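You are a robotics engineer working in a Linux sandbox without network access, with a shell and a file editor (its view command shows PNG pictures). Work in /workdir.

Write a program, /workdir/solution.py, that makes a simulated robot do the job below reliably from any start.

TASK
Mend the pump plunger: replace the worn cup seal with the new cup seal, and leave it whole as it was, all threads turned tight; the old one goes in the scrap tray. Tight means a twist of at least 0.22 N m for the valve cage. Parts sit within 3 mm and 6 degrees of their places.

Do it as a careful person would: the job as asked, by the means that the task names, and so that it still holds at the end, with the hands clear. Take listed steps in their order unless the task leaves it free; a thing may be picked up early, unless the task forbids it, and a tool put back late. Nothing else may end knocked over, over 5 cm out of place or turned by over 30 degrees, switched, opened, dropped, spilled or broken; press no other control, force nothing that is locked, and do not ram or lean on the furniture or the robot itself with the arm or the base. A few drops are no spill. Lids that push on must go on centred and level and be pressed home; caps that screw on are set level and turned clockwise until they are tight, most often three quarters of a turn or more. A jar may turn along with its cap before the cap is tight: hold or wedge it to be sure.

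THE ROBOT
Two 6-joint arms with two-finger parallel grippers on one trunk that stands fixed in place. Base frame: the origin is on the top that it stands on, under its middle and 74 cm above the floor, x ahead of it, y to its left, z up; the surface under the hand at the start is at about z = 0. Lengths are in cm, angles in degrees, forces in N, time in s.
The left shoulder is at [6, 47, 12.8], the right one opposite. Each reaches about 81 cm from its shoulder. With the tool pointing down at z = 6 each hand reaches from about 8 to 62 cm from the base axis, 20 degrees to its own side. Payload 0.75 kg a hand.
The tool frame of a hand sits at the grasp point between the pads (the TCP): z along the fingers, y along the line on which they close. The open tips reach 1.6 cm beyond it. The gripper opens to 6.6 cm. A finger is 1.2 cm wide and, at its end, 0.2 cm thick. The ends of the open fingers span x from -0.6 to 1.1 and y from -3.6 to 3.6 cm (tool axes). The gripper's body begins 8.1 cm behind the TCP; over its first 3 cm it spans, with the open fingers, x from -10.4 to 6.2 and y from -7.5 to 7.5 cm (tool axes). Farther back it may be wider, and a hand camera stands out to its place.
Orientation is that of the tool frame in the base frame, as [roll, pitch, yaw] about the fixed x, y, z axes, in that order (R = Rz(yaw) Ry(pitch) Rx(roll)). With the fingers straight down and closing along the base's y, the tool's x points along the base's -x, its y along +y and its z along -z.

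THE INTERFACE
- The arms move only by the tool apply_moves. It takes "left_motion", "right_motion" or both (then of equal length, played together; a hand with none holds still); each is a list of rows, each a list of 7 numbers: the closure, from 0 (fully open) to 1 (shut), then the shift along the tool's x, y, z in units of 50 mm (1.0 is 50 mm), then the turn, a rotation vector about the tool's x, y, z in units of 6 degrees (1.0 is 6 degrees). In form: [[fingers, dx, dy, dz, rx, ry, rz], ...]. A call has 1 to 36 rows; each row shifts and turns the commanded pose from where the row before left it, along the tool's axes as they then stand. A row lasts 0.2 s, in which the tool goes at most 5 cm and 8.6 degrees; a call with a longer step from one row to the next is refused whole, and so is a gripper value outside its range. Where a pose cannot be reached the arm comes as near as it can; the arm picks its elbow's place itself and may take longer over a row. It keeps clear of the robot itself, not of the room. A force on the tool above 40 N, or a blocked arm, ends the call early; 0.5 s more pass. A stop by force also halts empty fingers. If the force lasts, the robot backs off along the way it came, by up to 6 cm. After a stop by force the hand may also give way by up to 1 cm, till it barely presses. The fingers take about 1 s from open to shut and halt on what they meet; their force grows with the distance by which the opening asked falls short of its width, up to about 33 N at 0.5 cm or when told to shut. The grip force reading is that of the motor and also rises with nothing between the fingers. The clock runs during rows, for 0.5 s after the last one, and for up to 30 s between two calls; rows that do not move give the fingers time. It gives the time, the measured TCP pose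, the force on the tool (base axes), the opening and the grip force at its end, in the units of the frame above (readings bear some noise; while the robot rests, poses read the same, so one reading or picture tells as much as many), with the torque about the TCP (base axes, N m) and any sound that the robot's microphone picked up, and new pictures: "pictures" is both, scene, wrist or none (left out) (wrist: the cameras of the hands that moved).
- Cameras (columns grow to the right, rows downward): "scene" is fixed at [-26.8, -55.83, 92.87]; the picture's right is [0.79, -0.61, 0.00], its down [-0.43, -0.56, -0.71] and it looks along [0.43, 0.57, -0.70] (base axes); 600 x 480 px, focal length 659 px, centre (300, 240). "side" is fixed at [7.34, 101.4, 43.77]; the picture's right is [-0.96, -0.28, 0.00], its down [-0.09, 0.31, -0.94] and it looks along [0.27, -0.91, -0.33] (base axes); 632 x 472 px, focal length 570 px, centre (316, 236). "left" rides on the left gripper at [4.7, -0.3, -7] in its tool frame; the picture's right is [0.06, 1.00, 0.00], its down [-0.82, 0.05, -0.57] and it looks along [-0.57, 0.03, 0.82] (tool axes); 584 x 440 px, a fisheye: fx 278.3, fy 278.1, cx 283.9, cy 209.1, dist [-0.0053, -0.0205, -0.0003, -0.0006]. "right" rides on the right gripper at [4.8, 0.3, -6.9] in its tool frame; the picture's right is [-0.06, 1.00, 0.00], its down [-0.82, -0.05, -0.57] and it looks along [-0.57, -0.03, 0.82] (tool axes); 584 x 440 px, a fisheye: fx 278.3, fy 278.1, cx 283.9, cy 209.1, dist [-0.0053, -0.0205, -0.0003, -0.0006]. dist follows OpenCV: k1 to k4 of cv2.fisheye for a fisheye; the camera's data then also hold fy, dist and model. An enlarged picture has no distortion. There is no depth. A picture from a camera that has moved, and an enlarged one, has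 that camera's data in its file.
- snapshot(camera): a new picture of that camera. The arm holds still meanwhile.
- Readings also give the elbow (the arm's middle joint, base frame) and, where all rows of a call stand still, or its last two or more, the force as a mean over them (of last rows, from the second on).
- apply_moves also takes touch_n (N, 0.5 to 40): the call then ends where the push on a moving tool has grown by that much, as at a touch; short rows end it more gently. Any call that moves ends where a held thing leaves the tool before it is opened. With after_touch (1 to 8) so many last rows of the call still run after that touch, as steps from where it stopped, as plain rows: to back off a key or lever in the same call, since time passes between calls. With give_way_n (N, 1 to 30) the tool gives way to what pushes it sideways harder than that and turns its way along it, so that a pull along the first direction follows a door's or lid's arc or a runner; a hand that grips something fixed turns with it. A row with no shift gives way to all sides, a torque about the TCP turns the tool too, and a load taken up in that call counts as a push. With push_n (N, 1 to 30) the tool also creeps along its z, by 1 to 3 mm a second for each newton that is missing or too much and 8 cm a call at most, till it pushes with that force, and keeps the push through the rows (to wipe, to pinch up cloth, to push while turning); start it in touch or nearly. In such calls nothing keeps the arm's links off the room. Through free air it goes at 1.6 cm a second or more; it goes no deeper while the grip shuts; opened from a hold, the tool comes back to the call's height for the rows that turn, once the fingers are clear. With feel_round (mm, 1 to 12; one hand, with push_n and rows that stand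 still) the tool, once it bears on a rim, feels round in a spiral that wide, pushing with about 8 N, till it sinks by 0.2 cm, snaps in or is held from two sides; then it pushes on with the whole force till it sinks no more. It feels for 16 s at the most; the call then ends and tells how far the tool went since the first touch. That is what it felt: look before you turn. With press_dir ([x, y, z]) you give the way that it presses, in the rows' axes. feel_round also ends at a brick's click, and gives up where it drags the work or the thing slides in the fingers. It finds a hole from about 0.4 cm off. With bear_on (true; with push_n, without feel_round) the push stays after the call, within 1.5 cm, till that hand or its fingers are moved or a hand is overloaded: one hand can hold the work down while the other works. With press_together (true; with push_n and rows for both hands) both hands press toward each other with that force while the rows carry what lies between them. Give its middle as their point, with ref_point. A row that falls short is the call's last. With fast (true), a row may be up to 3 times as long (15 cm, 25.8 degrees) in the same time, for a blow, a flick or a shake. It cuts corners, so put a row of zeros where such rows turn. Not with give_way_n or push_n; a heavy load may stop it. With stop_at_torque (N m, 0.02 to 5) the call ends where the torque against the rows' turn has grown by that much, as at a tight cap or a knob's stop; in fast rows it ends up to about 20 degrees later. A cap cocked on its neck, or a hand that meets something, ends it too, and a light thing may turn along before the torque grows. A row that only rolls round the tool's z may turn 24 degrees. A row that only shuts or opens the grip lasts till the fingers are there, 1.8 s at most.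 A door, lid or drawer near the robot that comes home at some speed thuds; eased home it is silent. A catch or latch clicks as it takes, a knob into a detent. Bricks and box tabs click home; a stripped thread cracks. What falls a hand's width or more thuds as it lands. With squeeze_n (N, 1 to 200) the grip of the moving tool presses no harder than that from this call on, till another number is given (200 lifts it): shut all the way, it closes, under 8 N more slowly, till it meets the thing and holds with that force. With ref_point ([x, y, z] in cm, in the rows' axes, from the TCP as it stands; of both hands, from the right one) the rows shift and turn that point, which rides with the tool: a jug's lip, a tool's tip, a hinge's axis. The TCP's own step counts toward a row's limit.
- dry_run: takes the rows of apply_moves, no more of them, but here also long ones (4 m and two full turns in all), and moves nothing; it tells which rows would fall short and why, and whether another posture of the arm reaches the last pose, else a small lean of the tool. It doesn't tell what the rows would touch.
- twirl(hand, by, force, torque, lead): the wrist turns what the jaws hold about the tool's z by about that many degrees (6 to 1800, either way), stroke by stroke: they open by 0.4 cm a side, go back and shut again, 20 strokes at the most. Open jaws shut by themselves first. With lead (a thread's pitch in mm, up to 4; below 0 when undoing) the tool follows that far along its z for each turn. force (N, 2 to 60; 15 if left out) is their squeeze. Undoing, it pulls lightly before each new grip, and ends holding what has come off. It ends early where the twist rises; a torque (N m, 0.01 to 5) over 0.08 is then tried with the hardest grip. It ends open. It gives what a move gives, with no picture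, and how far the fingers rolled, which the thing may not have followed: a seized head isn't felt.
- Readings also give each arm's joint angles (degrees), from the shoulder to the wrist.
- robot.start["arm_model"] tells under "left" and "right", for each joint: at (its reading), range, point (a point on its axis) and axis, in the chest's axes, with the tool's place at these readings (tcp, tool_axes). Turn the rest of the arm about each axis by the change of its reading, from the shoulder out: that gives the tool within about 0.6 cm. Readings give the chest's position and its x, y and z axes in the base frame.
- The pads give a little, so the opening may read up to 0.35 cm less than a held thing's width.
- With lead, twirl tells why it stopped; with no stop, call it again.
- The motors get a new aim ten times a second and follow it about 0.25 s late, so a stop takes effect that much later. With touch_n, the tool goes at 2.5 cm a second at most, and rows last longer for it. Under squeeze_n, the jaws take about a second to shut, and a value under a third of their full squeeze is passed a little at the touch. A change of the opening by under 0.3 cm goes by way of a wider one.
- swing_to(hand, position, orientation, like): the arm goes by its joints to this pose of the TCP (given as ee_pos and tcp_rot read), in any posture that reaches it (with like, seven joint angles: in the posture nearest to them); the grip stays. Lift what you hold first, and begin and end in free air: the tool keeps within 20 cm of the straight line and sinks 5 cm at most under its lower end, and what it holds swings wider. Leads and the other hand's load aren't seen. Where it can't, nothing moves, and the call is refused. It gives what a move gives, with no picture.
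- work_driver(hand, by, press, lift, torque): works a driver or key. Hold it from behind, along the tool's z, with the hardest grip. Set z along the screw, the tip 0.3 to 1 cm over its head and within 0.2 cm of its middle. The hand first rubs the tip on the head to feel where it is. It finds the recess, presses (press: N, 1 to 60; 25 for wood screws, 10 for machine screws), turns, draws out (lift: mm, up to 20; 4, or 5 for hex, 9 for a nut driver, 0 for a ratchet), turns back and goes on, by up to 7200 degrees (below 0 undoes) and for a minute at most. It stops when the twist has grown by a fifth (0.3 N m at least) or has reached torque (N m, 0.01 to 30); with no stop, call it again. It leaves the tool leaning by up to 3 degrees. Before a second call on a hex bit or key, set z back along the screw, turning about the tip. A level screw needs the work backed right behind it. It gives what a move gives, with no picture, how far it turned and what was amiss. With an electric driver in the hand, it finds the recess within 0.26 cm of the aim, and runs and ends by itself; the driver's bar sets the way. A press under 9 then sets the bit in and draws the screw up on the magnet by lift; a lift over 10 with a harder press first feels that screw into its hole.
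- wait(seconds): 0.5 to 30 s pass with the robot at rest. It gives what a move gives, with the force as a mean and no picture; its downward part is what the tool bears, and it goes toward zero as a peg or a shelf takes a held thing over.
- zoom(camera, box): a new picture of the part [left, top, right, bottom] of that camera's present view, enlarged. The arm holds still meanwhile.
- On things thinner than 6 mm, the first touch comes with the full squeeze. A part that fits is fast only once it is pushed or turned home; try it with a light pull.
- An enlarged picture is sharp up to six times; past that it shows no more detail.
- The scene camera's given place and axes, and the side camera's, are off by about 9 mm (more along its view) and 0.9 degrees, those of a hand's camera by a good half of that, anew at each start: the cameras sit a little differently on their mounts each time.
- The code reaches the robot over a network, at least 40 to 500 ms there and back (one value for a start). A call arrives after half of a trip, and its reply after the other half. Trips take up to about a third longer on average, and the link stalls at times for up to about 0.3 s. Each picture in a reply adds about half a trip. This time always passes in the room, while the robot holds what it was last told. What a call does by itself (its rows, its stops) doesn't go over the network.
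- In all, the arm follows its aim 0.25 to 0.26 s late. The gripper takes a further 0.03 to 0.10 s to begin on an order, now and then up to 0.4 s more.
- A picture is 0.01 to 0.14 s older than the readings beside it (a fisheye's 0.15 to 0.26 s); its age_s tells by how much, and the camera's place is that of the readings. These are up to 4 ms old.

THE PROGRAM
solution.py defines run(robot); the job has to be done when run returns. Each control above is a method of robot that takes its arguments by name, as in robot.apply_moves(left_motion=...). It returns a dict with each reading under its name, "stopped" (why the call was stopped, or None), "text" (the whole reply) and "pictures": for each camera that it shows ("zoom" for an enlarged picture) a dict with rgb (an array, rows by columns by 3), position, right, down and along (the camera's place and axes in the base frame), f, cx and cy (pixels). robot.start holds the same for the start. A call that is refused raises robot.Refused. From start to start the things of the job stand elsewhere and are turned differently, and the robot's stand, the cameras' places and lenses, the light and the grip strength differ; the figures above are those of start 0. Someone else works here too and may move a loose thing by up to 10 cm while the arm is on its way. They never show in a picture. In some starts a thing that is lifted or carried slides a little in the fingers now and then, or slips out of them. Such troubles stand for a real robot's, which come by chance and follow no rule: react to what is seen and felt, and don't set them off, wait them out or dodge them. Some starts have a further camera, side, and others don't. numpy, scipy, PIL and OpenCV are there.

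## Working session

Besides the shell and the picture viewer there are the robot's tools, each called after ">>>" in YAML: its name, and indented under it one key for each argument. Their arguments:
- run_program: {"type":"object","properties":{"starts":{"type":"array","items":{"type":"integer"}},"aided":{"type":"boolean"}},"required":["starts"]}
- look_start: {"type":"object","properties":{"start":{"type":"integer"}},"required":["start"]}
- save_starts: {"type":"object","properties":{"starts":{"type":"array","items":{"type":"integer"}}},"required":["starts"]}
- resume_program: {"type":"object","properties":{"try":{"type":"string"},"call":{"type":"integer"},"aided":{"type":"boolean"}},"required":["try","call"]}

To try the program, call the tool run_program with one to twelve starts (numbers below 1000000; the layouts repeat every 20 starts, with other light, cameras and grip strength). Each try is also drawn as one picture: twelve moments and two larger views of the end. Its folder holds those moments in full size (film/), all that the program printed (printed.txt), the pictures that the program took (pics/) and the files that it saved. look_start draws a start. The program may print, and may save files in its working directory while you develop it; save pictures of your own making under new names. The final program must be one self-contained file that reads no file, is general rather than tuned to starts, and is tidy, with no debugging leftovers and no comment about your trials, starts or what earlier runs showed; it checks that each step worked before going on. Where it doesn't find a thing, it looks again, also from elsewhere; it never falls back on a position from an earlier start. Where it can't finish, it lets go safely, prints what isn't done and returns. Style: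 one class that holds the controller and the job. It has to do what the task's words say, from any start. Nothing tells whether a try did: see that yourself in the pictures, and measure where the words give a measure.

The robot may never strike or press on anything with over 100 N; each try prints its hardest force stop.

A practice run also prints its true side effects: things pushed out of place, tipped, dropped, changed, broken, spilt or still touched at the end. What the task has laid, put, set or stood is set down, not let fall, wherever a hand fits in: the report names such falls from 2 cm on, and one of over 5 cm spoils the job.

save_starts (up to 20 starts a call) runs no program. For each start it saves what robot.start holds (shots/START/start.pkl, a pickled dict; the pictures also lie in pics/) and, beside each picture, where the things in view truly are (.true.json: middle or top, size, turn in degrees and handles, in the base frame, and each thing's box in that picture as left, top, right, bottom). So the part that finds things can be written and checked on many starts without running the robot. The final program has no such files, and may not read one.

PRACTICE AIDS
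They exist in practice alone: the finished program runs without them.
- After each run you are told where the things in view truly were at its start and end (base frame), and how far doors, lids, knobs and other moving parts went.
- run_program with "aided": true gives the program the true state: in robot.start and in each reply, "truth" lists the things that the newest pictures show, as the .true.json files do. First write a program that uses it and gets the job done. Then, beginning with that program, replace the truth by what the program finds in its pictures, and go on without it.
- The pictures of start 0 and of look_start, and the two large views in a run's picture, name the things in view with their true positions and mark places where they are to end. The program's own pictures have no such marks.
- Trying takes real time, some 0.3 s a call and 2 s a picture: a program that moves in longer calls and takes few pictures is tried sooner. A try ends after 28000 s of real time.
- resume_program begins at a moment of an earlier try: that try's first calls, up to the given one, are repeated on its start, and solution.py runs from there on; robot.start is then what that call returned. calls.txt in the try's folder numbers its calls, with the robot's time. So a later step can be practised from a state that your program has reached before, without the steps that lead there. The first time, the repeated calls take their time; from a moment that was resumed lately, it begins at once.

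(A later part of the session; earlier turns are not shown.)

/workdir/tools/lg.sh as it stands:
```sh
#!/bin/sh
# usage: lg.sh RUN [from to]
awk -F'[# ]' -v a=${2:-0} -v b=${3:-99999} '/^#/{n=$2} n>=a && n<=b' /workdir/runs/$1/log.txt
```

>>> run_program:
  starts: [0,8]
  aided: true

```text
start 0: the program ran to its end; ended at 167 s after 101 calls; force stops 5, the hardest at 52 N; side effects: none; picture: runs/009_start0/film.png
truly, at the start (base frame, cm): cup seal middle [21.4, 27.6, 0.7], turned 76.0 degrees; seal spacer middle [30.5, 5.0, 5.5], turned -90.0 degrees; cup seal middle [30.5, 5.0, 7.5], turned -90.0 degrees; pressure ring middle [30.5, 5.0, 8.2], turned -90.0 degrees; valve cage middle [30.5, 5.0, 12.7], turned -90.0 degrees; worn cup seal middle [30.5, 5.0, 4.5], turned -90.0 degrees; scrap top [19.2, -11.8, 0.4], turned -83.0 degrees
truly, at the end (base frame, cm): cup seal middle [21.4, 27.6, 0.7], turned 76.0 degrees; seal spacer middle [30.5, 5.0, 5.5], turned -90.0 degrees; cup seal middle [30.5, 5.0, 7.5], turned -90.0 degrees; pressure ring middle [30.5, 5.0, 8.2], turned -90.0 degrees; valve cage middle [30.5, 5.0, 12.7], turned -101.0 degrees; worn cup seal middle [30.5, 5.0, 4.5], turned -90.0 degrees; scrap top [19.2, -11.8, 0.4], turned -83.0 degrees; scrap tray middle [19.2, -11.8, 1.4], turned -83.0 degrees; pump plunger leaflet middle [63.6, 34.7, 13.3], turned -91.0 degrees
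The plunger is not mended. Stopped while moving the valve cage to the table: there is no room for a hand.

start 8: the program ran to its end; ended at 640 s after 409 calls; force stops 0; side effects: none; picture: runs/009_start8/film.png
truly, at the start (base frame, cm): cup seal middle [20.6, 25.4, 0.7], turned 53.0 degrees; seal spacer middle [25.5, -5.0, 5.5], turned -90.0 degrees; cup seal middle [25.5, -5.0, 7.5], turned -90.0 degrees; pressure ring middle [25.5, -5.0, 8.2], turned -90.0 degrees; valve cage middle [25.5, -5.0, 12.7], turned -90.0 degrees; worn cup seal middle [25.5, -5.0, 4.5], turned -90.0 degrees; scrap top [31.6, -22.8, 0.4], turned -121.0 degrees; scrap tray middle [31.6, -22.8, 1.4], turned -121.0 degrees; pump plunger leaflet middle [47.0, 31.3, 13.3], turned -104.0 degrees
truly, at the end (base frame, cm): cup seal middle [25.6, -5.0, 4.5], turned 1.0 degrees; seal spacer middle [25.6, -5.0, 5.5], turned -86.0 degrees; cup seal middle [25.5, -5.0, 7.5], turned -82.0 degrees; pressure ring middle [25.5, -5.0, 8.2], turned -82.0 degrees; valve cage middle [25.5, -5.0, 12.7], turned 139.0 degrees; worn cup seal middle [31.5, -23.2, 1.1], turned -156.0 degrees; scrap top [31.6, -23.0, 0.4], turned -121.0 degrees; pump plunger leaflet middle [47.0, 31.3, 13.3], turned -104.0 degrees; scrap tray middle [31.6, -23.0, 1.4], turned -121.0 degrees
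The plunger is whole and tight with its new seal; the worn one lies in the scrap tray.
```

```bash
cd /workdir; tools/lg.sh 009_start0 0 75 | cut -c1-230
```

```text
#0 SURVEY
#1 > . l n7 t2 [21.82 33.11 33.2 ] tilt [0.4 -0.5] lag [-0.08 0.17 0.06] F [6.5, -7.3, 10.5] Mz 0.05 op 6.62 0.1 j6 0.3
#2 > . r n10 t5 [21.93 -33.08 32.91] tilt [0.2 -0.2] lag [0.13 0.21 0.17] F [-5.2, -6.5, -10.7] Mz -0.02 op 6.61 0.0 j6 0.3
#2 > CALIBRATE_HAND right
#3 >> SEARCH plunger's base plate
#4 >>> . r n9 t9 [20.08 -18. 30.87] tilt [0.1 -0.4] lag [-0.13 0.27 0.17] F [-4.3, -10.8, -9.5] Mz -0.05 op 6.61 0.0 j6 0.1
#5 >>> SIGHT fingers right innov [0.52 0.52 0.63] [-0.41 0.14 -0.17] share 1.00/9 | q [0. 0. 0. 0. 0. 0.] cam [-0.51 -0.52 -0.63] [0.11 -0.05 0.03] plate [0. 0. 0.]
#6 >>> SPOT_PLATE
#7 >>>> SIGHT plate right innov [0. 0. 0.54] [0.42 -1.68 0.01] share 0.97/2 | q [-0.01 0.06 0.08 1.36 0.95 0.01] cam [-0.52 -0.52 -0.63] [0.1 -0.03 0.03] plate [29.57 5.61 -0. ]
#9 >> . r n7 t14 [24.95 -4.74 29.67] tilt [0.1 -1. ] lag [-0.05 -0.05 0.29] F [-8.5, -22.6, -16.4] Mz 0.05 op 6.61 0.0 j6 -0.2
#10 >> . r n1 t15 [24.94 -4.72 29.72] tilt [0.3 -0.9] lag [-0.04 -0.07 0.24] F [-0.3, -2.2, 1.5] Mz 0.05 op 6.61 0.0 j6 -0.2
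#11 >> SPOT_PLATE
#12 >>> SIGHT plate right innov [0. 0.06 -0.1 ] [-0.11 0.24 -0.07] share 0.98/2 | q [-0. 0.16 -0.38 1.51 1.27 -0.07] cam [-0.52 -0.49 -0.63] [0.23 -0.03 0.08] plate [29.49 5.7 0.02]
#13 >> . r n5 t18 [26.78 -0.43 22.51] tilt [-0.2 -1. ] lag [0.18 0.15 0.42] F [-10.0, -23.9, -10.5] Mz -0.01 op 6.61 0.1 j6 0.0
#14 >> . r n5 t20 [26.94 -0.14 22.5 ] tilt [-0. -0.3] lag [0.02 -0.14 0.43] F [-6.8, -13.3, -5.8] Mz 0.01 op 6.61 0.0 j6 -109.2
#15 >> SPOT_PLATE
#16 >>> SIGHT plate right innov [0.31 -0.09 -0.08] [-0.21 -0.65 0. ] share 1.00/2 | q [0. 0.17 -0.5 1.87 1.67 -0.03] cam [-0.48 -0.42 -0.61] [0.59 -0.33 0.23] plate [29.37 5.64 0.03]
#17 >> . r n10 t24 [26.81 -0.24 22.26] tilt [-0.7 -0.8] lag [-0.01 -0.1 0.74] F [-8.0, -17.9, -9.3] Mz 0.0 op 6.61 0.0 j6 108.8
#18 >> SPOT_PLATE
#19 >>> SIGHT plate right innov [0.01 -0.01 0.01] [-0.05 -0.15 0.02] share 1.00/2 | q [0.01 0.19 -0.49 1.91 1.64 -0.01] cam [-0.49 -0.42 -0.61] [0.6 -0.31 0.24] plate [29.35 5.65 0.02]
#20 >> . r n5 t28 [26.8 -0.24 22.21] tilt [-0.9 -0.9] lag [-0.01 -0.08 0.78] F [-2.1, -6.6, -2.1] Mz 0.0 op 6.61 0.0 j6 0.0
#21 >> . r n2 t29 [26.81 -0.23 22.2 ] tilt [-0.8 -0.8] lag [-0.02 -0.09 0.79] F [1.7, 5.7, 3.1] Mz -0.04 op 4.61 0.0 j6 -0.5
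#22 >> SIGHT fingers right innov [-0.02 -0.01 0.03] [-0.22 -0.02 -0.15] share 1.00/9 | q [0.01 0.21 -0.5 1.91 1.64 -0.03] cam [-0.48 -0.41 -0.62] [0.61 -0.33 0.26] plate [29.35 5.66 0.03]
#23 >> . r n2 t31 [26.85 -0.2 22.18] tilt [-0.8 -0.7] lag [-0.06 -0.11 0.8 ] F [2.5, 4.1, 2.0] Mz -0.04 op 6.6 0.1 j6 -0.5
#23 > = calibrate_hand
#23 > CALIBRATE_HAND left
#24 >> SEARCH plunger's base plate
#25 >>> . r n36 t35 [26.48 -1.35 20.25] tilt [-4.6 -11. ] lag [-5.67 -9.42 -17.94] F [-5.1, -10.9, -3.0] Mz 0.0 op 6.6 0.0 j6 -1.1
#26 >>> . r n36 t36 [26.48 -1.33 20.26] tilt [-4.5 -10.9] lag [-3.43 -6.9 -11.68] F [-3.5, -9.8, -2.7] Mz 0.0 op 6.6 0.1 j6 -1.1
#27 >>> . r n36 t40 [32.62 10.1 18.06] tilt [23.9 51.7] lag [-9.46 -20.47 -39.97] F [-5.5, -12.5, 3.1] Mz 0.28 op 6.6 0.1 j6 0.1 STOP stopped in row 18 (right hand): the force on the tool passed its limit
#28 >>> . l n9 t43 [20.03 18.04 30.75] tilt [0.3 -0.2] lag [0.07 -0.24 0.29] F [-5.0, 11.9, -9.4] Mz 0.07 op 6.62 0.0 j6 0.6
#29 >>> SIGHT fingers left innov [-0.28 0.27 0.12] [0.26 -0.04 -0.05] share 1.00/9 | q [0. 0. 0. 0. 0. 0.] cam [0.28 -0.26 -0.12] [-0.11 0.02 0.13] plate [29.35 5.66 0.03]
#30 >>> SPOT_PLATE
#31 >>>> SIGHT plate left innov [-1.08 0.22 -0.74] [0.16 4.12 -1.14] share 0.99/2 | q [1.74 0.32 -0.31 -3.66 -1.94 0.27] cam [0.28 -0.28 -0.12] [-0.16 0.01 0.1 ] plate [30.95 4.97 0.02]
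#33 >> . l n7 t48 [29.4 7.39 30. ] tilt [-0. 0.2] lag [0.07 0.11 -0.02] F [-13.4, 20.5, -17.2] Mz 0.0 op 6.62 0.0 j6 0.0
#34 >> . l n1 t49 [29.45 7.29 30.03] tilt [0.1 -0. ] lag [0.02 0.21 -0.05] F [3.7, -7.3, 10.1] Mz 0.07 op 6.62 0.1 j6 0.0
#35 >> SPOT_PLATE
#35 >> = spot_plate False
#36 >> . l n4 t52 [29.61 7.4 22.53] tilt [-0.3 0.2] lag [-0.25 0.45 1.56] F [11.7, -19.9, 8.5] Mz -0.02 op 6.62 0.0 j6 -0.7
#37 >> . l n5 t54 [29.62 7.45 22.56] tilt [-0.2 0.3] lag [-0.26 0.4 1.53] F [6.9, -12.1, 2.2] Mz -0.03 op 6.62 0.0 j6 109.3
#38 >> SPOT_PLATE
#38 >> = spot_plate False
#39 >> . l n10 t57 [29.61 7.51 22.72] tilt [-0.2 0.3] lag [-0.25 0.34 1.38] F [1.6, -4.7, -2.0] Mz 0.02 op 6.62 0.1 j6 -109.3
#40 >> SPOT_PLATE
#41 >>> SIGHT plate left innov [0.18 0.04 0.03] [0.32 0.23 0.07] share 1.00/2 | q [2.06 0.12 -0.03 -3.72 -2.13 0.56] cam [0.29 -0.29 -0.11] [-0.24 -0.11 0.05] plate [30.89 4.91 0.04]
#42 >> . l n5 t61 [29.46 7.54 22.82] tilt [-0.1 0.1] lag [-0.32 0.27 1.28] F [4.0, -8.0, 0.1] Mz 0.01 op 6.62 0.1 j6 -1.0
#43 >> . l n2 t63 [29.5 7.5 22.84] tilt [0. -0.1] lag [-0.36 0.31 1.26] F [9.3, -14.8, 6.0] Mz -0.02 op 4.63 0.0 j6 -0.3
#45 >> . l n2 t65 [29.47 7.51 22.91] tilt [-0.1 -0.2] lag [-0.33 0.3 1.19] F [-0.9, -0.3, -5.3] Mz 0.06 op 6.61 0.1 j6 -0.3
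#45 > = calibrate_hand
#45 > SPOT_TRAY
#45 > = spot_tray False
#45 > SPOT_TRAY
#45 > TRAY [19.25 -11.75 0. ] [array([19.25, -11.66, 0.44])]
#45 > SEARCH new seal
#46 >> . l n10 t68 [20.2 17.83 30.81] tilt [0.3 -0. ] lag [-0.45 0.62 0.76] F [7.9, -12.4, 7.7] Mz -0.05 op 6.61 0.0 j6 -0.3
#46 >> SPOT_PART left new seal
#48 >>> FIT new seal [22.24 27.62 0.28] tilt 1 in tool [8.01 5.88 30.52] [0. -1.] share 0.94/1 | err [-0.03 -0.07 0.24] true tilt 0
#48 MOVE valve cage table
#48 > PICK_OFF_STEM valve cage
#48 >> LOOK_DOWN_STEM valve cage
#49 >>> . l n11 t73 [30.87 5.18 20.6 ] tilt [-0.1 0.1] lag [0.08 -0.33 -0.48] F [-15.4, 26.6, -3.7] Mz -0.43 op 6.59 0.1 j6 -1.9
#50 >>> FIT valve cage [30.97 5.08 9.23] tilt 1 in tool [-0.08 -0.03 11.39] [-1. -0.] share 0.56/6 | err [0.1 0.13 0.04] true tilt 0
#50 >> UNSCREW left
#51 >>> . l n6 t76 [32.06 5.24 20.3 ] tilt [0.4 0.1] lag [-1.11 -0.41 -0.17] F [0.6, 7.5, -3.7] Mz 0.75 op 6.62 0.2 j6 -116.0
#52 >>> . l n6 t78 [32.09 5.3 19.93] tilt [1.3 -1.3] lag [-2.02 -0.65 -0.18] F [20.6, -14.4, 18.3] Mz 1.11 op 6.62 0.0 j6 -117.4
#53 >>> . l n2 t79 [32.07 5.3 19.88] tilt [1.3 -1.3] lag [-2. -0.65 -0.13] F [19.9, -14.6, 17.3] Mz 1.06 op 6.61 0.0 j6 -117.5
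#54 >>> . l n2 t80 [32.07 5.29 20.09] tilt [1.1 -0.6] lag [-1.74 -1.04 0.83] F [-4.9, 23.0, -13.0] Mz 0.79 op 6.55 0.0 j6 -118.6
#54 >> = unscrew False
#54 > = pick_off_stem False
#54 > FIND valve cage
#54 >> LOOK_DOWN_STEM valve cage
#55 >>> . l n19 t85 [30.04 4.57 20.62] tilt [-0.2 -0.1] lag [-0.39 -0.42 -0.25] F [-8.3, 20.5, -2.6] Mz -0.65 op 6.55 0.0 j6 -2.6
#56 >>> FIT valve cage [30.92 5.06 9.25] tilt 1 in tool [0.08 0.97 11.38] [-1. 0.] share 0.56/6 | err [0.07 0.13 0.06] true tilt 0
#56 > PICK_OFF_STEM valve cage
#56 >> LOOK_DOWN_STEM valve cage
#57 >>> . l n2 t87 [30.33 4.5 20.62] tilt [0. -0.4] lag [0.62 0.28 -0.86] F [-2.2, -3.4, 12.3] Mz -0.57 op 6.59 0.0 j6 -1.1
#58 >>> FIT valve cage NONE share 0.45/6 | true [30.89 4.91 12.74] tilt 0
#58 >> = look_down_stem False
#58 > = pick_off_stem False
#58 > FIND valve cage
#58 >> LOOK_DOWN_STEM valve cage
#59 >>> . l n2 t89 [30.73 4.78 20.21] tilt [-0.2 -0.1] lag [0.7 0.38 -0.75] F [-4.0, -1.7, 9.6] Mz -0.32 op 6.59 0.1 j6 -0.4
#60 >>> FIT valve cage NONE share 0.41/6 | true [30.89 4.91 12.74] tilt 0
#60 >> = look_down_stem False
#61 >> . l n5 t91 [28.57 10.32 21.89] tilt [0.3 0.3] lag [-0.25 0.39 1.07] F [10.8, -16.0, 7.5] Mz 0.02 op 6.59 0.1 j6 0.1
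#61 >> SPOT_PART left valve cage
#63 >>> FIT valve cage NONE share 0.30/22 | true [30.89 4.91 12.74] tilt 0
#64 >>> FIT valve cage NONE share 0.42/22 | true [30.89 4.91 12.74] tilt 0
#65 >>> FIT valve cage NONE share 0.34/22 | true [30.89 4.91 12.74] tilt 0
#65 >> = spot_part False
#65 >> SEARCH valve cage
#66 >>> . l n9 t98 [20.06 17.89 31.03] tilt [-0. 0.1] lag [-0.38 0.54 0.51] F [7.1, -12.3, 6.3] Mz -0.03 op 6.59 0.0 j6 -0.6
#66 >>> SPOT_PART left valve cage
#68 >>>> FIT valve cage NONE share 0.38/22 | true [30.89 4.91 12.74] tilt 0
#69 >>>> FIT valve cage NONE share 0.33/22 | true [30.89 4.91 12.74] tilt 0
#70 >>>> FIT valve cage NONE share 0.29/22 | true [30.89 4.91 12.74] tilt 0
#70 >>> = spot_part False
#71 >>> . l n9 t104 [21.89 33.03 33.02] tilt [0.2 -0.5] lag [-0.25 0.26 0.22] F [7.0, -7.6, 7.4] Mz 0.07 op 6.59 0.1 j6 -0.3
#72 >>> . r n21 t106 [34.36 9.15 17.93] tilt [25.9 51. ] lag [-12.44 -27.36 12.98] F [-4.1, -8.7, -0.5] Mz 0.04 op 6.6 0.0 j6 -0.7 STOP stopped in row 5 (right hand): the force on the tool passed its limit
#72 >>> SPOT_PART right valve cage
#73 >>> = spot_part False
#74 >>> . r n30 t110 [31.96 1.29 26.41] tilt [25.6 48.2] lag [-8.41 -35.16 7.1 ] F [5.5, 12.8, -2.0] Mz 0.11 op 6.6 0.1 j6 18.2
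#75 >>> . l n16 t114 [24.11 5.29 30.84] tilt [0.3 0.2] lag [-0.58 -0.19 0.12] F [-9.9, 26.1, -14.6] Mz 0.19 op 6.59 0.1 j6 0.1
#75 >>> SPOT_PART left valve cage
```

```bash
cd /workdir; tools/lg.sh 009_start8 45 | grep -v ' \. ' | cut -c1-170 | grep -v "CHOOSE\|GRIP_AT\|LEAVE\|LOOK_DOWN"
```

```text
#45 > = calibrate_hand
#45 > SPOT_TRAY
#45 > TRAY [30.75 -23. 0. ] [array([30.88, -22.88, 0.44])]
#45 > SEARCH new seal
#46 >> SPOT_PART left new seal
#48 >>> FIT new seal [19.61 25.25 0.31] tilt 1 in tool [7.18 2.91 30.89] [-0. -0.] share 0.87/20 | err [-0.04 -0.01 0.27] true tilt 0
#48 MOVE valve cage table
#48 > PICK_OFF_STEM valve cage
#51 >>> FIT valve cage [24.59 -5.14 9.13] tilt 1 in tool [-0.06 0.25 10.87] [-1. -0.] share 0.91/1 | err [-0.08 0.01 -0.07] true tilt 0
#51 >> UNSCREW right
#83 > FIT valve cage [24.85 -5.26 13.27] tilt 0 in tool [0.22 -0.04 6.93] [-1. 0.] share 0.85/1 | err [0.03 -0.06 -0.02] true tilt 0
#84 > SET_DOWN right
#84 >> = choose ['right', array([15.02, -17.88, 6.93])]
#87 >> FIT valve cage [14.9 -17.89 1.55] tilt 1 in tool [0.19 -0.04 6.94] [-1. 0.] share 0.87/1 | err [-0.18 0.04 -0.04] true tilt 1
#90 >>> RELEASE right
#91 >>> = release valve cage
#92 >>> FIT valve cage [14.96 -17.97 -0.02] tilt 0 in tool [0.3 0.07 6.73] [-2. 0.] share 0.90/1 | err [-0.2 0. -0.11] true tilt 0
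#93 MOVE pressure ring table
#93 > PICK_OFF_STEM pressure ring
#95 >>> FIT pressure ring [24.58 -5.15 7.49] tilt 0 in tool [-0.18 -0.09 8.52] [0. 0.] share 0.96/1 | err [-0.12 -0.04 0.25] true tilt 0
#103 > FIT pressure ring [24.53 -5.36 13.11] tilt 1 in tool [0.35 -0. 2.67] [-0. -0.] share 0.99/1 | err [-0.07 -0.04 0.07] true tilt 1
#104 > SET_DOWN right
#104 >> = choose ['right', array([40.22, -10.75, 2.67])]
#107 >> FIT pressure ring [40.02 -11.01 1.28] tilt 0 in tool [0.35 -0.01 2.67] [-0. -0.] share 1.00/1 | err [-0.2 0.02 -0.06] true tilt 0
#110 >>> RELEASE right
#111 >>> = release pressure ring
#112 >>> FIT pressure ring [39.94 -10.96 0.01] tilt 0 in tool [0.55 0.01 2.46] [-1. -0.] share 0.99/1 | err [-0.18 0.07 -0.04] true tilt 0
#113 MOVE sound seal table
#113 > PICK_OFF_STEM sound seal
#115 >>> FIT sound seal [24.58 -5.15 7.04] tilt 1 in tool [-0.1 0.26 8.97] [0. -1.] share 0.98/1 | err [-0.11 -0.04 0.2 ] true tilt 0
#124 > FIT sound seal [24.62 -5.32 13.38] tilt 0 in tool [0.37 -0. 1.79] [1. -0.] share 1.00/1 | err [-0.07 -0.02 0.04] true tilt 1
#125 > SET_DOWN right
#125 >> = choose ['right', array([17.07, 7.38, 1.79])]
#128 >> FIT sound seal [16.99 7.02 1.41] tilt 0 in tool [0.38 -0. 1.77] [0. -0.] share 1.00/1 | err [-0.15 0.07 0.17] true tilt 1
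#131 >>> RELEASE right
#132 >>> = release sound seal
#133 >>> FIT sound seal [16.8 7.05 0.21] tilt 0 in tool [0.37 0.45 1.55] [0. -0.] share 1.00/1 | err [-0.13 0.1 0.17] true tilt 0
#134 MOVE spacer table
#134 > PICK_OFF_STEM spacer
#136 >>> FIT spacer [24.62 -5.13 4.43] tilt 1 in tool [0.2 -0.1 11.47] [0. 0.] share 0.88/1 | err [-0.08 -0.03 0.18] true tilt 0
#146 > FIT spacer [24.57 -5.46 13.21] tilt 0 in tool [0.36 0. 2.87] [1. -0.] share 0.99/1 | err [-0.12 -0.06 0.06] true tilt 0
#147 > SET_DOWN right
#147 >> = choose ['right', array([39.22, -1.68, 2.86])]
#150 >> FIT spacer [39.16 -2.06 1.45] tilt 0 in tool [0.38 0.01 2.85] [0. -0.] share 0.96/1 | err [-0.12 0.08 0.01] true tilt 0
#153 >>> RELEASE right
#154 >>> = release spacer
#155 >>> FIT spacer [38.92 -2.01 0.05] tilt 0 in tool [0.51 -0.07 2.81] [-0. -1.] share 0.99/1 | err [-0.15 0.03 0.01] true tilt 0
#156 MOVE worn seal tray
#156 > PICK_OFF_STEM worn seal
#158 >>> FIT worn seal [24.67 -5.14 3.97] tilt 1 in tool [-0.01 -0.11 12.04] [1. 0.] share 0.93/1 | err [-0.13 -0.04 0.12] true tilt 0
#169 > FIT worn seal [24.5 -5.41 13.22] tilt 1 in tool [0.26 -0.01 1.86] [1. -0.] share 0.93/1 | err [-0.1 -0.01 -0.02] true tilt 0
#170 > SCRAP right
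#172 >> SPOT_TRAY 0.5
#172 >> TRAY [30.5 -23. 0. ] [array([30.88, -22.88, 0.44])]
#172 >> SET_DOWN right
#172 >>> = choose ['right', array([30.8 , -22.99, 2.25])]
#175 >>> FIT worn seal [30.56 -22.95 1.9 ] tilt 1 in tool [0.28 -0. 1.82] [1. -0.] share 0.98/1 | err [-0.23 0.12 -0.04] true tilt 1
#178 >>>> RELEASE right
#179 >>>> = release worn seal
#180 >>>> FIT worn seal [30.5 -23.12 0.42] tilt 0 in tool [0.26 -0.16 1.53] [1. 0.] share 0.98/1 | err [-0.29 0.05 -0.02] true tilt 0
#181 MOVE new seal stem
#181 > PICK_LOOSE new seal
#181 >> = choose ['left', array([19.73, 25. , 2.26])]
#185 >> FIT new seal [19.68 25.5 0.32] tilt 1 in tool [0.53 0.34 4.58] [-0. -0.] share 0.99/1 | err [0.03 0.24 0.28] true tilt 0
#192 > FIT new seal [19.7 25.42 1.73] tilt 2 in tool [0.17 0.02 2.22] [1. -0.] share 1.00/1 | err [0.15 0.08 0.08] true tilt 1
#193 > SET_DOWN left
#193 >> = choose ['left', array([24.1 , 5.84, 2.22])]
#196 >> FIT new seal [23.96 5.88 1.77] tilt 1 in tool [0.18 0. 2.19] [0. 0.] share 1.00/1 | err [0.12 0.09 0.03] true tilt 1
#200 >>> RELEASE left
#201 >>> = release new seal
#202 >>> FIT new seal [23.9 5.98 0.15] tilt 0 in tool [0.22 0.01 1.87] [0. 1.] share 1.00/1 | err [0.07 0.09 0.11] true tilt 0
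#203 > PICK_LOOSE new seal
#203 >> = choose ['right', array([23.72, 6.22, 2.1 ])]
#207 >> FIT new seal [23.67 5.89 0.26] tilt 1 in tool [0.45 0.4 4.56] [1. -1.] share 1.00/1 | err [-0.15 -0.01 0.21] true tilt 0
#220 > FIT new seal [23.43 5.75 1.61] tilt 1 in tool [0.24 -0.01 2.12] [-1. -0.] share 1.00/1 | err [-0.09 0.06 0.16] true tilt 1
#221 > SLIDE_ON right
#223 >> FIT new seal [24.66 -5.3 13.52] tilt 1 in tool [0.23 -0.01 2.14] [-1. -0.] share 0.94/1 | err [-0.14 0.01 -0.03] true tilt 1
#236 >>> RELEASE right
#237 >>> = release new seal
#238 >>> FIT new seal [24.56 -5.08 3.86] tilt 1 in tool [0.1 0.23 1.64] [0. -1.] share 0.92/1 | err [-0.23 0.01 0.02] true tilt 0
#239 MOVE spacer stem
#239 > PICK_LOOSE spacer
#239 >> = choose ['right', array([39.13, -1.78, 3.05])]
#242 >> FIT spacer [38.94 -2.02 0.1 ] tilt 0 in tool [0.26 0.08 5.67] [0. 0.] share 0.98/1 | err [-0.14 0.01 0.06] true tilt 0
#250 > FIT spacer [38.7 -2.2 0.98] tilt 1 in tool [0.24 -0.01 2.97] [0. 0.] share 1.00/1 | err [-0.16 0.05 0.03] true tilt 0
#251 > SLIDE_ON right
#253 >> FIT spacer [24.58 -5.29 13.15] tilt 0 in tool [0.21 -0.01 2.99] [1. 0.] share 0.99/1 | err [-0.12 0.02 0. ] true tilt 0
#266 >>> RELEASE right
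#267 >>> = release spacer
#268 >>> FIT spacer [24.57 -5.11 4.28] tilt 0 in tool [0.05 0.27 2.59] [1. -0.] share 0.92/1 | err [-0.22 -0. 0.04] true tilt 0
#269 MOVE sound seal stem
#269 > PICK_LOOSE sound seal
#269 >> = choose ['right', array([16.88, 7.34, 2.16])]
#272 >> FIT sound seal [16.84 7.05 0.28] tilt 1 in tool [0.22 -0.01 4.24] [0. -0.] share 1.00/1 | err [-0.1 0.09 0.24] true tilt 0
#285 > FIT sound seal [16.84 6.76 1.41] tilt 0 in tool [0.29 -0.01 2.05] [-0. -0.] share 1.00/1 | err [-0.1 0.11 0.17] true tilt 1
#286 > SLIDE_ON right
#288 >> FIT sound seal [24.39 -5.08 13.38] tilt 0 in tool [0.28 -0.01 2.07] [-0. -0.] share 0.95/1 | err [-0.1 0.03 0.03] true tilt 0
#299 >>> RELEASE right
#300 >>> = release sound seal
#301 >>> FIT sound seal [24.53 -5.21 6.94] tilt 0 in tool [0.18 0.12 1.33] [0. 0.] share 0.84/1 | err [-0.17 -0. 0.1 ] true tilt 0
#302 MOVE pressure ring stem
#302 > PICK_LOOSE pressure ring
#302 >> = choose ['right', array([40.16, -10.77, 2.86])]
#305 >> FIT pressure ring NONE share 0.00/1 | true [45.76 -18. 1.04] tilt 0
#305 > = pick_loose False
#305 > FIND pressure ring
#306 >> SPOT_PART right pressure ring
#308 >>> FIT pressure ring [45.68 -17.99 -0.07] tilt 1 in tool [-5.06 -8.85 22.03] [1. 1.] share 0.85/10 | err [-0.09 0.01 -0.12] true tilt 0
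#308 > PICK_LOOSE pressure ring
#308 >> = choose ['right', array([45.86, -17.8 , 2.78])]
#311 >> FIT pressure ring [45.48 -17.95 0.01] tilt 0 in tool [0.44 0.2 4.98] [-1. -0.] share 1.00/1 | err [-0.28 0.05 -0.03] true tilt 0
#319 > FIT pressure ring [45.09 -18.13 1.28] tilt 1 in tool [0.35 -0.01 2.81] [-1. 0.] share 1.00/1 | err [-0.26 -0.02 0.04] true tilt 1
#320 > SLIDE_ON right
#322 >> FIT pressure ring [24.73 -5.43 13.56] tilt 0 in tool [0.35 -0.01 2.8 ] [-1. -0.] share 0.97/1 | err [-0.07 -0.02 0.02] true tilt 0
#331 >>> RELEASE right
#332 >>> = release pressure ring
#333 >>> FIT pressure ring [24.53 -5.11 7.38] tilt 3 in tool [0.3 0.77 2.41] [-1. 2.] share 0.96/1 | err [-0.21 0.01 0.03] true tilt 3
#334 MOVE valve cage stem
#334 > PICK_LOOSE valve cage
#334 >> = choose ['right', array([14.96, -17.93, 7.08])]
#337 >> FIT valve cage [15. -17.97 -0.04] tilt 0 in tool [-0.02 -0.09 10.33] [-1. -0.] share 0.89/1 | err [-0.16 0. -0.13] true tilt 0
#344 > FIT valve cage [14.8 -18.27 1.33] tilt 1 in tool [-0.09 -0. 7.07] [-0. -0.] share 0.90/1 | err [-0.15 0.02 -0.06] true tilt 0
#345 > SLIDE_ON right
#347 >> FIT valve cage [24.28 -5.35 13.27] tilt 1 in tool [-0.08 -0. 7.05] [-0. -0.] share 0.88/1 | err [-0.09 -0.01 -0.02] true tilt 0
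#355 >>> RELEASE right
#356 >>> = release valve cage
#357 >>> FIT valve cage [24.56 -5.12 10. ] tilt 1 in tool [-0.26 0.07 6.77] [-1. -0.] share 0.88/1 | err [-0.11 0.01 0. ] true tilt 0
#358 SCREW_ON
#360 >> FIT valve cage [24.6 -5.17 10.01] tilt 1 in tool [-0. -0.15 10.46] [-1. 0.] share 0.85/6 | err [-0.07 -0.01 0.01] true tilt 0
#395 > PULL_TIGHT right
#401 > TORQUE [0.07, -0.03, 0.5]
#405 >> FIT valve cage [24.65 -5.17 9.21] tilt 0 in tool [0.09 0.07 11.59] [-1. 0.] share 0.90/1 | err [-0.05 -0.04 0.02] true tilt 0
#405 STAND_DOWN
```

```bash
cd /workdir; tools/lg.sh 009_start8 205 239 | cut -c1-150;  tools/lg.sh 009_start8 320 334 | cut -c1-150; tools/lg.sh 009_start8 346 409 | cut -c1-200
```

```text
#205 >> . r n26 t329 [23.94 5.77 5.52] tilt [0.3 -0.7] lag [-0.22 0.5 0.15] F [-7.8, -25.1, -3.5] Mz 0.01 op 6.57 0.0 j6 -54.9
#206 >> . r n3 t330 [23.78 6.54 4.87] tilt [0.6 0.3] lag [-0.15 0.48 0.07] F [-4.8, -18.0, -0.2] Mz 0.04 op 6.57 0.1 j6 -54.9
#207 >> FIT new seal [23.67 5.89 0.26] tilt 1 in tool [0.45 0.4 4.56] [1. -1.] share 1.00/1 | err [-0.15 -0.01 0.21] true tilt 0
#208 >> . r n2 t332 [23.42 5.88 3.7 ] tilt [-0.9 0.4] lag [0.09 0.45 2.03] F [8.6, 25.7, -1.6] Mz 0.05 op 6.57 0.1 j6 -50.6
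#209 >> . r n2 t333 [23.49 5.88 3.72] tilt [-1. 0.5] lag [0.1 0.59 2.09] F [4.8, 17.1, -2.0] Mz 0.02 op 6.57 0.0 j6 -50.6
#210 >> . r n2 t334 [23.53 5.95 3.95] tilt [-0.9 0.7] lag [0.05 0.62 1.8 ] F [-3.1, -10.5, -5.4] Mz 0.0 op 6.57 0.1 j6 -50.5
#210 >> GRIP_AT right new seal [23.54 6.11 2.21]
#211 >>> . r n4 t336 [23.51 6.05 2.79] tilt [-0.7 1.3] lag [-0.15 0.12 -0.35] F [1.8, 5.7, 5.5] Mz -0.01 op 6.57 0.2 j6 -50.6
#212 >>> . r n2 t337 [23.47 5.95 1.82] tilt [-1. 0.4] lag [-0.08 0.26 0.14] F [2.7, 7.1, 3.1] Mz 0.0 op 6.57 0.0 j6 -51.0
#213 >>> . r n2 t338 [23.58 6.03 1.82] tilt [-0.8 0.6] lag [-0.04 0.54 1.72] F [7.0, 17.7, -2.5] Mz -0.01 op 6.57 0.1 j6 -50.5
#214 >>> . r n2 t339 [23.53 5.99 2.23] tilt [-0.9 0.7] lag [-0.01 0.73 2.37] F [5.4, 14.6, -3.0] Mz -0.01 op 6.57 0.0 j6 -50.9
#215 >>> . r n2 t340 [23.63 6.26 2.27] tilt [-0.5 1.5] lag [-0.12 0.54 1.73] F [5.9, 13.5, -1.4] Mz 0.01 op 6.57 0.0 j6 -50.9
#216 >>> . r n2 t342 [23.49 6.06 2.3 ] tilt [-0.7 0.9] lag [-0.1 0.5 0.86] F [-3.9, -11.4, -1.2] Mz 0.02 op 6.57 0.0 j6 -50.2
#217 >>> . r n2 t343 [23.49 6.08 2.31] tilt [-0.6 0.9] lag [-0.1 0.48 0.84] F [-1.6, -5.0, -0.3] Mz 0.04 op 5.06 33.0 j6 -50.2
#219 >>> . r n4 t346 [23.41 5.98 3.66] tilt [-1. 0.6] lag [0.15 0.66 2.54] F [-1.8, -3.4, -7.6] Mz -0.03 op 5.06 33.1 j6 -50.8
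#220 > FIT new seal [23.43 5.75 1.61] tilt 1 in tool [0.24 -0.01 2.12] [-1. -0.] share 1.00/1 | err [-0.09 0.06 0.16] true tilt 1
#221 > SLIDE_ON right
#222 >> . r n12 t350 [24.79 -5.08 15.66] tilt [0.9 -0.1] lag [0.03 0.01 1.19] F [7.6, 19.1, 3.7] Mz 0.0 op 5.06 32.8 j6 2.1
#223 >> FIT new seal [24.66 -5.3 13.52] tilt 1 in tool [0.23 -0.01 2.14] [-1. -0.] share 0.94/1 | err [-0.14 0.01 -0.03] true tilt 1
#225 >> . r n3 t354 [24.67 -5.17 14.39] tilt [0.6 0.3] lag [0.1 0.23 -0.24] F [2.1, 6.7, 4.8] Mz 0.05 op 5.06 32.8 j6 2.3
#226 >> . r n2 t355 [24.66 -5.17 14.19] tilt [0.4 0.1] lag [0.19 0.45 0.08] F [-7.8, -16.1, -4.7] Mz -0.01 op 5.06 33.1 j6 2.2
#227 >> . r n2 t356 [24.72 -5.04 14.32] tilt [0.4 0.2] lag [0.17 0.47 0.12] F [-7.3, -15.8, -5.6] Mz -0.06 op 5.06 33.2 j6 1.8
#228 >> . r n2 t357 [24.77 -4.98 14.39] tilt [0.4 0.3] lag [0.13 0.49 0.14] F [-7.4, -15.5, -5.0] Mz 0.02 op 5.06 33.0 j6 2.0
#229 >> . r n2 t358 [24.79 -4.91 14.47] tilt [0.4 0.3] lag [0.06 0.48 0.17] F [-6.9, -16.2, -4.6] Mz -0.01 op 5.06 33.0 j6 2.2
#230 >> . r n4 t360 [24.76 -5.1 12.97] tilt [0.7 0.3] lag [-0.13 0.21 -0.4 ] F [2.0, 3.9, 6.8] Mz 0.01 op 5.06 33.3 j6 2.2
#231 >> . r n4 t361 [24.7 -4.99 11.91] tilt [0.6 0.4] lag [-0.14 0.11 -0.64] F [2.4, 5.0, 6.5] Mz -0.02 op 5.06 33.0 j6 2.0
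#232 >> . r n4 t363 [24.68 -4.96 10.61] tilt [0.6 0.4] lag [-0.05 0.01 -0.61] F [1.0, 3.1, 6.0] Mz -0.02 op 5.06 33.0 j6 2.0
#233 >> . r n4 t364 [24.68 -5.01 9.35] tilt [0.4 0.2] lag [-0. 0.03 -0.53] F [1.4, 4.5, 6.7] Mz 0.01 op 5.06 32.6 j6 2.1
#234 >> . r n4 t366 [24.68 -5. 8.2 ] tilt [0.4 0.2] lag [0.05 -0.02 -0.53] F [0.8, 4.1, 5.5] Mz 0.01 op 5.06 32.6 j6 2.1
#235 >> . r n4 t367 [24.69 -5. 6.95] tilt [0.4 0.4] lag [0.09 -0.03 -0.46] F [1.1, 6.8, 6.2] Mz -0.04 op 5.06 32.5 j6 2.1
#236 >> . r n4 t369 [24.74 -4.89 6.04] tilt [0.5 0.7] lag [0.08 -0.19 -0.8 ] F [0.2, 5.4, 8.1] Mz -0.03 op 5.06 33.2 j6 2.0
#236 >> LEAVE right [24.76 -4.91 5.79]
#236 >>> RELEASE right
#237 >>>> . r n2 t370 [24.86 -5.08 5.56] tilt [0.6 0.2] lag [-0.04 0. -0.31] F [1.8, 5.1, 4.3] Mz -0.03 op 6.57 0.0 j6 2.3
#237 >>> = release new seal
#238 >>> FIT new seal [24.56 -5.08 3.86] tilt 1 in tool [0.1 0.23 1.64] [0. -1.] share 0.92/1 | err [-0.23 0.01 0.02] true tilt 0
#239 >>> . r n8 t373 [24.71 -4.98 14.9 ] tilt [0.6 -0.1] lag [-0.08 0.12 1.72] F [-1.0, -3.6, -7.5] Mz -0.02 op 6.57 0.1 j6 2.2
#239 MOVE spacer stem
#239 > PICK_LOOSE spacer
#239 >> CHOOSE spacer
#239 >> = choose ['right', array([39.13, -1.78, 3.05])]
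#320 > SLIDE_ON right
#321 >> . r n15 t485 [24.89 -5.1 16.36] tilt [0.4 -0. ] lag [-0.03 0.38 -0.02] F [-6.8, -16.1, -8.4] Mz 0.02 op 3.86 33.0 j6 1.9
#322 >> FIT pressure ring [24.73 -5.43 13.56] tilt 0 in tool [0.35 -0.01 2.8 ] [-1. -0.] share 0.97/1 | err [-0.07 -0.02 0.02] true tilt 0
#324 >> . r n3 t488 [24.85 -4.99 15.16] tilt [0.5 0.2] lag [-0.18 0.23 -0.5 ] F [2.9, 4.6, 4.7] Mz 0.04 op 3.86 33.1 j6 1.9
#325 >> . r n2 t489 [24.7 -4.93 14.95] tilt [-0.1 0.1] lag [0. 0.45 -0.12] F [-5.0, -10.5, -2.0] Mz -0.05 op 3.86 33.2 j6 1.9
#326 >> . r n2 t490 [24.91 -4.83 14.99] tilt [0.5 0.4] lag [0. 0.4 0.18] F [-2.6, -6.1, -1.5] Mz 0.0 op 3.86 32.9 j6 1.9
#327 >> . r n2 t491 [24.78 -4.84 14.98] tilt [0.2 0.3] lag [0.01 0.35 0.48] F [-4.7, -9.9, -6.0] Mz -0.02 op 3.86 32.9 j6 2.0
#328 >> . r n4 t493 [24.72 -4.96 13.72] tilt [0.2 0.4] lag [-0.01 0.17 -0.36] F [2.2, 4.6, 4.9] Mz -0.01 op 3.86 32.7 j6 1.9
#329 >> . r n4 t494 [24.73 -4.96 12.37] tilt [0.5 0.6] lag [0.03 0.12 -0.51] F [2.0, 5.3, 5.0] Mz -0.02 op 3.86 32.8 j6 1.9
#330 >> . r n4 t496 [24.72 -4.91 10.9 ] tilt [0.2 0.4] lag [0.05 0.04 -0.53] F [1.7, 5.4, 5.6] Mz -0.02 op 3.86 32.8 j6 1.9
#331 >> . r n4 t498 [24.74 -4.83 10.11] tilt [0.4 0.7] lag [0.07 -0.08 -1.01] F [3.4, 9.9, 18.1] Mz 0.04 op 3.86 33.4 j6 1.7
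#331 >> LEAVE right [24.82 -4.81 9.85]
#331 >>> RELEASE right
#332 >>>> . r n2 t499 [25.39 -5.16 9.79] tilt [0.7 0.5] lag [-0.59 0.26 -0.69] F [5.8, 4.8, 13.0] Mz 0.08 op 6.53 0.0 j6 1.7
#332 >>> = release pressure ring
#333 >>> FIT pressure ring [24.53 -5.11 7.38] tilt 3 in tool [0.3 0.77 2.41] [-1. 2.] share 0.96/1 | err [-0.21 0.01 0.03] true tilt 3
#334 >>> . r n5 t501 [24.39 -5.02 14.99] tilt [0. 0.2] lag [-0.09 0.44 1.62] F [-0.1, -1.9, -8.8] Mz 0.04 op 6.61 0.0 j6 2.0
#334 MOVE valve cage stem
#334 > PICK_LOOSE valve cage
#334 >> CHOOSE valve cage
#334 >> = choose ['right', array([14.96, -17.93, 7.08])]
#346 >> . r n12 t520 [24.35 -5.37 20.32] tilt [-0.2 -0.4] lag [0.24 0.28 0.28] F [-8.8, -17.1, -11.4] Mz 0.02 op 2.89 32.3 j6 1.8
#347 >> FIT valve cage [24.28 -5.35 13.27] tilt 1 in tool [-0.08 -0. 7.05] [-0. -0.] share 0.88/1 | err [-0.09 -0.01 -0.02] true tilt 0
#349 >> . r n3 t523 [24.57 -5.42 18.91] tilt [-0.2 -0.4] lag [0.22 0.18 0.03] F [2.4, 7.3, 3.9] Mz -0.02 op 2.89 32.2 j6 1.9
#350 >> . r n2 t524 [24.67 -5.49 18.89] tilt [0.1 -0.6] lag [0.12 0.43 0.52] F [-6.4, -15.0, -10.3] Mz -0.01 op 2.89 32.9 j6 1.9
#351 >> . r n2 t525 [24.58 -5.28 19.35] tilt [0.3 -0.2] lag [0.09 0.41 0.56] F [-5.3, -14.8, -10.4] Mz -0.05 op 2.89 32.7 j6 1.9
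#352 >> . r n2 t526 [24.62 -5.04 19.46] tilt [0.4 0.5] lag [0.15 0.29 0.5 ] F [-1.1, -0.6, -2.0] Mz -0.01 op 2.89 32.8 j6 1.9
#353 >> . r n2 t527 [24.57 -5.2 19.44] tilt [0. 0.2] lag [0.18 0.2 0.22] F [-4.8, -11.3, -7.4] Mz -0.02 op 2.89 32.7 j6 1.8
#354 >> . r n4 t529 [24.66 -5.34 17.86] tilt [-0.1 -0.1] lag [0.1 0.08 -0.02] F [2.2, 7.2, 4.7] Mz 0.02 op 2.89 32.1 j6 1.9
#355 >> . r n3 t530 [24.6 -5.22 17.05] tilt [0.3 0.3] lag [0.03 0.02 -0.5 ] F [5.8, 13.3, 15.4] Mz 0.03 op 2.89 32.9 j6 2.0
#355 >> LEAVE right [24.64 -5.2 16.89]
#355 >>> RELEASE right
#356 >>>> . r n2 t532 [24.58 -5.38 16.76] tilt [0.2 -0.1] lag [0.05 0.18 -0.2 ] F [3.0, 7.1, 4.7] Mz 0.01 op 6.58 0.1 j6 2.0
#356 >>> = release valve cage
#357 >>> FIT valve cage [24.56 -5.12 10. ] tilt 1 in tool [-0.26 0.07 6.77] [-1. -0.] share 0.88/1 | err [-0.11 0.01 0. ] true tilt 0
#358 >>> . r n4 t534 [24.54 -5.56 19.84] tilt [0. -0.7] lag [0.13 0.44 0.38] F [-6.1, -12.9, -8.4] Mz 0.01 op 6.58 0.1 j6 2.0
#358 SCREW_ON
#358 > LOOK_DOWN_STEM valve cage
#359 >> . r n3 t535 [24.54 -5.18 20.46] tilt [-0. 0.3] lag [0.28 0.47 -0.06] F [-7.9, -15.3, -6.8] Mz 0.03 op 6.58 0.2 j6 2.0
#360 >> FIT valve cage [24.6 -5.17 10.01] tilt 1 in tool [-0. -0.15 10.46] [-1. 0.] share 0.85/6 | err [-0.07 -0.01 0.01] true tilt 0
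#361 > . r n6 t538 [24.68 -5. 20.44] tilt [0.3 0.6] lag [0.14 0.29 -0.04] F [-6.5, -14.6, -6.4] Mz 0.0 op 6.58 0.0 j6 -116.8
#362 > . r n4 t539 [24.58 -5.22 18.89] tilt [-0. -0.2] lag [0.14 0.15 -0.5 ] F [2.2, 4.3, 6.2] Mz -0.03 op 6.58 0.0 j6 -117.7
#363 > . r n4 t541 [24.69 -5.3 17.27] tilt [-0.1 -0.3] lag [0.07 0.2 -0.39] F [0.0, 4.0, 4.3] Mz 0.02 op 6.58 0.0 j6 -117.5
#364 > . r n2 t542 [24.71 -5.18 17.13] tilt [0. -0.1] lag [-0.01 0.34 -0.49] F [1.5, -0.8, 4.1] Mz 0.01 op 6.58 0.1 j6 -117.1
#365 > . r n2 t544 [24.75 -5.05 17.05] tilt [0.1 0.3] lag [-0.05 0.21 -0.42] F [5.8, 12.6, 14.2] Mz -0.01 op 2.88 32.1 j6 -117.1
#367 > . r n22 t550 [24.65 -4.98 16.92] tilt [0.2 0.3] lag [0.06 0.15 -0.53] F [1.3, 5.8, 9.9] Mz 0.05 op 2.88 32.6 j6 141.4
#368 > . r n2 t552 [24.65 -5. 16.89] tilt [-0.1 0.4] lag [0.05 0.17 -0.5 ] F [0.3, 2.6, 6.0] Mz 0.03 op 4.62 0.1 j6 141.7
#369 > . r n11 t555 [24.62 -5.06 16.65] tilt [-0.3 0.1] lag [0.08 0.23 -0.25] F [1.5, 3.2, 3.6] Mz 0.01 op 4.62 0.0 j6 -98.1
#370 > . r n2 t556 [24.75 -5.33 16.68] tilt [-0. -0.7] lag [0.08 0.37 0.32] F [-6.4, -13.3, -6.7] Mz -0.02 op 4.62 0.0 j6 -99.4
#371 > . r n2 t557 [24.77 -5.11 16.97] tilt [0.1 -0.2] lag [-0.03 0.36 0.66] F [-4.9, -10.5, -7.3] Mz 0.03 op 4.62 0.1 j6 -99.0
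#372 > . r n2 t559 [24.76 -5.08 16.99] tilt [0.2 -0.1] lag [-0.02 0.33 0.64] F [-3.2, -10.3, -4.1] Mz 0.04 op 2.93 32.4 j6 -98.9
#374 > . r n21 t565 [24.64 -4.99 16.87] tilt [0.2 0.2] lag [0.11 0.25 0.52] F [-0.1, -1.2, 0.4] Mz 0.06 op 2.93 32.8 j6 141.5
#375 > . r n2 t567 [24.64 -4.99 16.87] tilt [0.2 0.1] lag [0.11 0.25 0.52] F [1.4, 2.1, 0.2] Mz 0.01 op 4.62 0.0 j6 142.0
#376 > . r n11 t570 [24.69 -4.99 16.9 ] tilt [0.3 0.3] lag [0.06 0.25 0.49] F [1.8, 2.4, -0.4] Mz 0.02 op 4.62 0.1 j6 -97.2
#377 > . r n2 t572 [24.68 -5.05 16.92] tilt [0.3 0.1] lag [0.07 0.31 0.48] F [-0.8, -1.6, 0.2] Mz -0.01 op 2.95 32.2 j6 -97.9
#379 > . r n20 t578 [24.7 -5.06 16.8 ] tilt [0.3 -0. ] lag [0.06 0.34 0.36] F [2.7, 4.5, 4.1] Mz 0.05 op 2.95 32.5 j6 141.4
#380 > . r n2 t579 [24.71 -5.03 16.8 ] tilt [0.2 0.1] lag [0.05 0.31 0.35] F [-0.5, -2.4, -0.5] Mz 0.03 op 4.6 0.2 j6 141.6
#381 > . r n11 t582 [24.71 -4.93 16.8 ] tilt [0.3 0.4] lag [0.05 0.21 0.35] F [0.1, 4.2, 0.0] Mz -0.02 op 4.6 0.0 j6 -98.3
#382 > . r n2 t583 [24.67 -5.02 16.78] tilt [0.2 0.2] lag [0.02 -0.04 0.08] F [2.7, 8.8, 3.7] Mz -0.01 op 4.6 0.0 j6 -99.3
#383 > . r n2 t586 [24.63 -5.06 16.77] tilt [0.1 0. ] lag [0.06 0. 0.1 ] F [6.3, 15.2, 9.0] Mz 0.0 op 2.9 33.1 j6 -99.3
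#385 > . r n21 t592 [24.67 -5.1 16.65] tilt [0.1 0. ] lag [0.02 0.05 -0.01] F [5.7, 12.2, 8.7] Mz 0.07 op 2.9 32.7 j6 141.0
#386 > . r n2 t593 [24.63 -5.18 16.47] tilt [-0. -0.2] lag [0.06 0.13 0.17] F [5.2, 10.0, 5.6] Mz 0.02 op 4.61 0.1 j6 141.5
#387 > . r n11 t596 [24.64 -5.22 16.4 ] tilt [0. -0.3] lag [0.05 0.17 0.24] F [1.5, 5.3, 2.3] Mz 0.0 op 4.61 0.0 j6 -98.3
#388 > . r n2 t598 [24.67 -5.07 16.42] tilt [0.1 0.1] lag [0.02 0.02 0.22] F [-2.9, -3.3, -2.5] Mz -0.02 op 2.91 32.7 j6 -98.7
#390 > . r n21 t604 [24.66 -5.05 16.28] tilt [0.1 0. ] lag [0.03 0.01 0.12] F [2.8, 6.0, 1.0] Mz 0.07 op 2.91 31.9 j6 141.6
#391 > . r n2 t606 [24.65 -5.07 16.26] tilt [0.2 0. ] lag [0.04 0.03 0.14] F [4.6, 9.3, 3.6] Mz -0.04 op 4.6 0.0 j6 142.0
#392 > . r n11 t608 [24.61 -5.22 16.19] tilt [-0.1 -0.2] lag [0.08 0.18 0.21] F [3.8, 7.7, 2.8] Mz 0.01 op 4.6 0.0 j6 -98.4
#393 > . r n2 t610 [24.66 -5.08 16.19] tilt [0.1 0.1] lag [0.03 0.04 0.21] F [5.0, 13.1, 3.5] Mz -0.04 op 2.93 32.1 j6 -98.7
#395 > . r n21 t617 [24.65 -5.06 16.07] tilt [0.2 -0. ] lag [0.04 0.03 0.1 ] F [-3.4, -5.7, -0.6] Mz -0.46 op 2.93 32.6 j6 136.8 STOP stopped in row 21 (right hand): the torque grew by the amount aske
#395 > PULL_TIGHT right
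#396 >> . r n1 t618 [24.66 -5.06 16.07] tilt [0.2 -0. ] lag [-0.01 0. -0. ] F [-2.0, -7.0, -0.1] Mz 0.14 op 2.93 32.7 j6 136.4
#398 >> . r n1 t620 [24.65 -5.06 16.07] tilt [0.1 -0. ] lag [0. 0. -0.] F [-0.5, -2.9, 0.3] Mz 0.49 op 2.93 32.1 j6 137.0
#400 >> . r n1 t622 [24.64 -5.05 16.07] tilt [0.1 0. ] lag [0.01 -0.01 -0. ] F [0.2, -2.9, -0.2] Mz 0.6 op 2.93 32.6 j6 138.3
#401 > TORQUE [0.07, -0.03, 0.5]
#402 > . r n2 t625 [24.61 -5.03 16.07] tilt [0. 0.] lag [0.04 -0.03 -0. ] F [-0.6, -1.8, -0.8] Mz 0.05 op 6.54 0.0 j6 140.7
#403 > . r n4 t627 [24.66 -5.04 19.86] tilt [-0.1 -0.1] lag [-0.04 -0.09 1.34] F [-1.7, -3.8, -8.6] Mz -0.03 op 6.54 0.0 j6 140.7
#403 > LOOK_DOWN_STEM valve cage
#404 >> . r n22 t632 [24.73 -5.2 20.8 ] tilt [0.5 0.5] lag [-0.05 -0.09 1.03] F [2.9, 6.5, 0.0] Mz -0.04 op 6.54 0.2 j6 0.1
#405 >> FIT valve cage [24.65 -5.17 9.21] tilt 0 in tool [0.09 0.07 11.59] [-1. 0.] share 0.90/1 | err [-0.05 -0.04 0.02] true tilt 0
#405 STAND_DOWN
#406 > . l n2 t634 [21.74 33.49 33.75] tilt [1.1 -1.7] lag [-0.05 -0.28 -0.19] F [0.2, 0.0, -0.1] Mz 0.0 op 6.57 0.1 j6 3.8
#407 > . l n2 t635 [21.85 33.25 33.25] tilt [0.6 -0.4] lag [0.1 -0.42 -0.54] F [1.0, 0.9, 5.9] Mz -0.07 op 6.57 0.1 j6 4.6
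#408 > . r n2 t636 [24.72 -5.21 20.91] tilt [0.6 0.6] lag [-0.04 -0.08 0.92] F [3.3, 8.0, 0.7] Mz -0.04 op 6.54 0.3 j6 0.1
#409 > . r n17 t640 [22.77 -33.53 33.11] tilt [0.3 1.3] lag [-1.15 0.27 0.21] F [5.0, 5.0, 3.4] Mz -0.04 op 6.54 0.1 j6 -3.3
```

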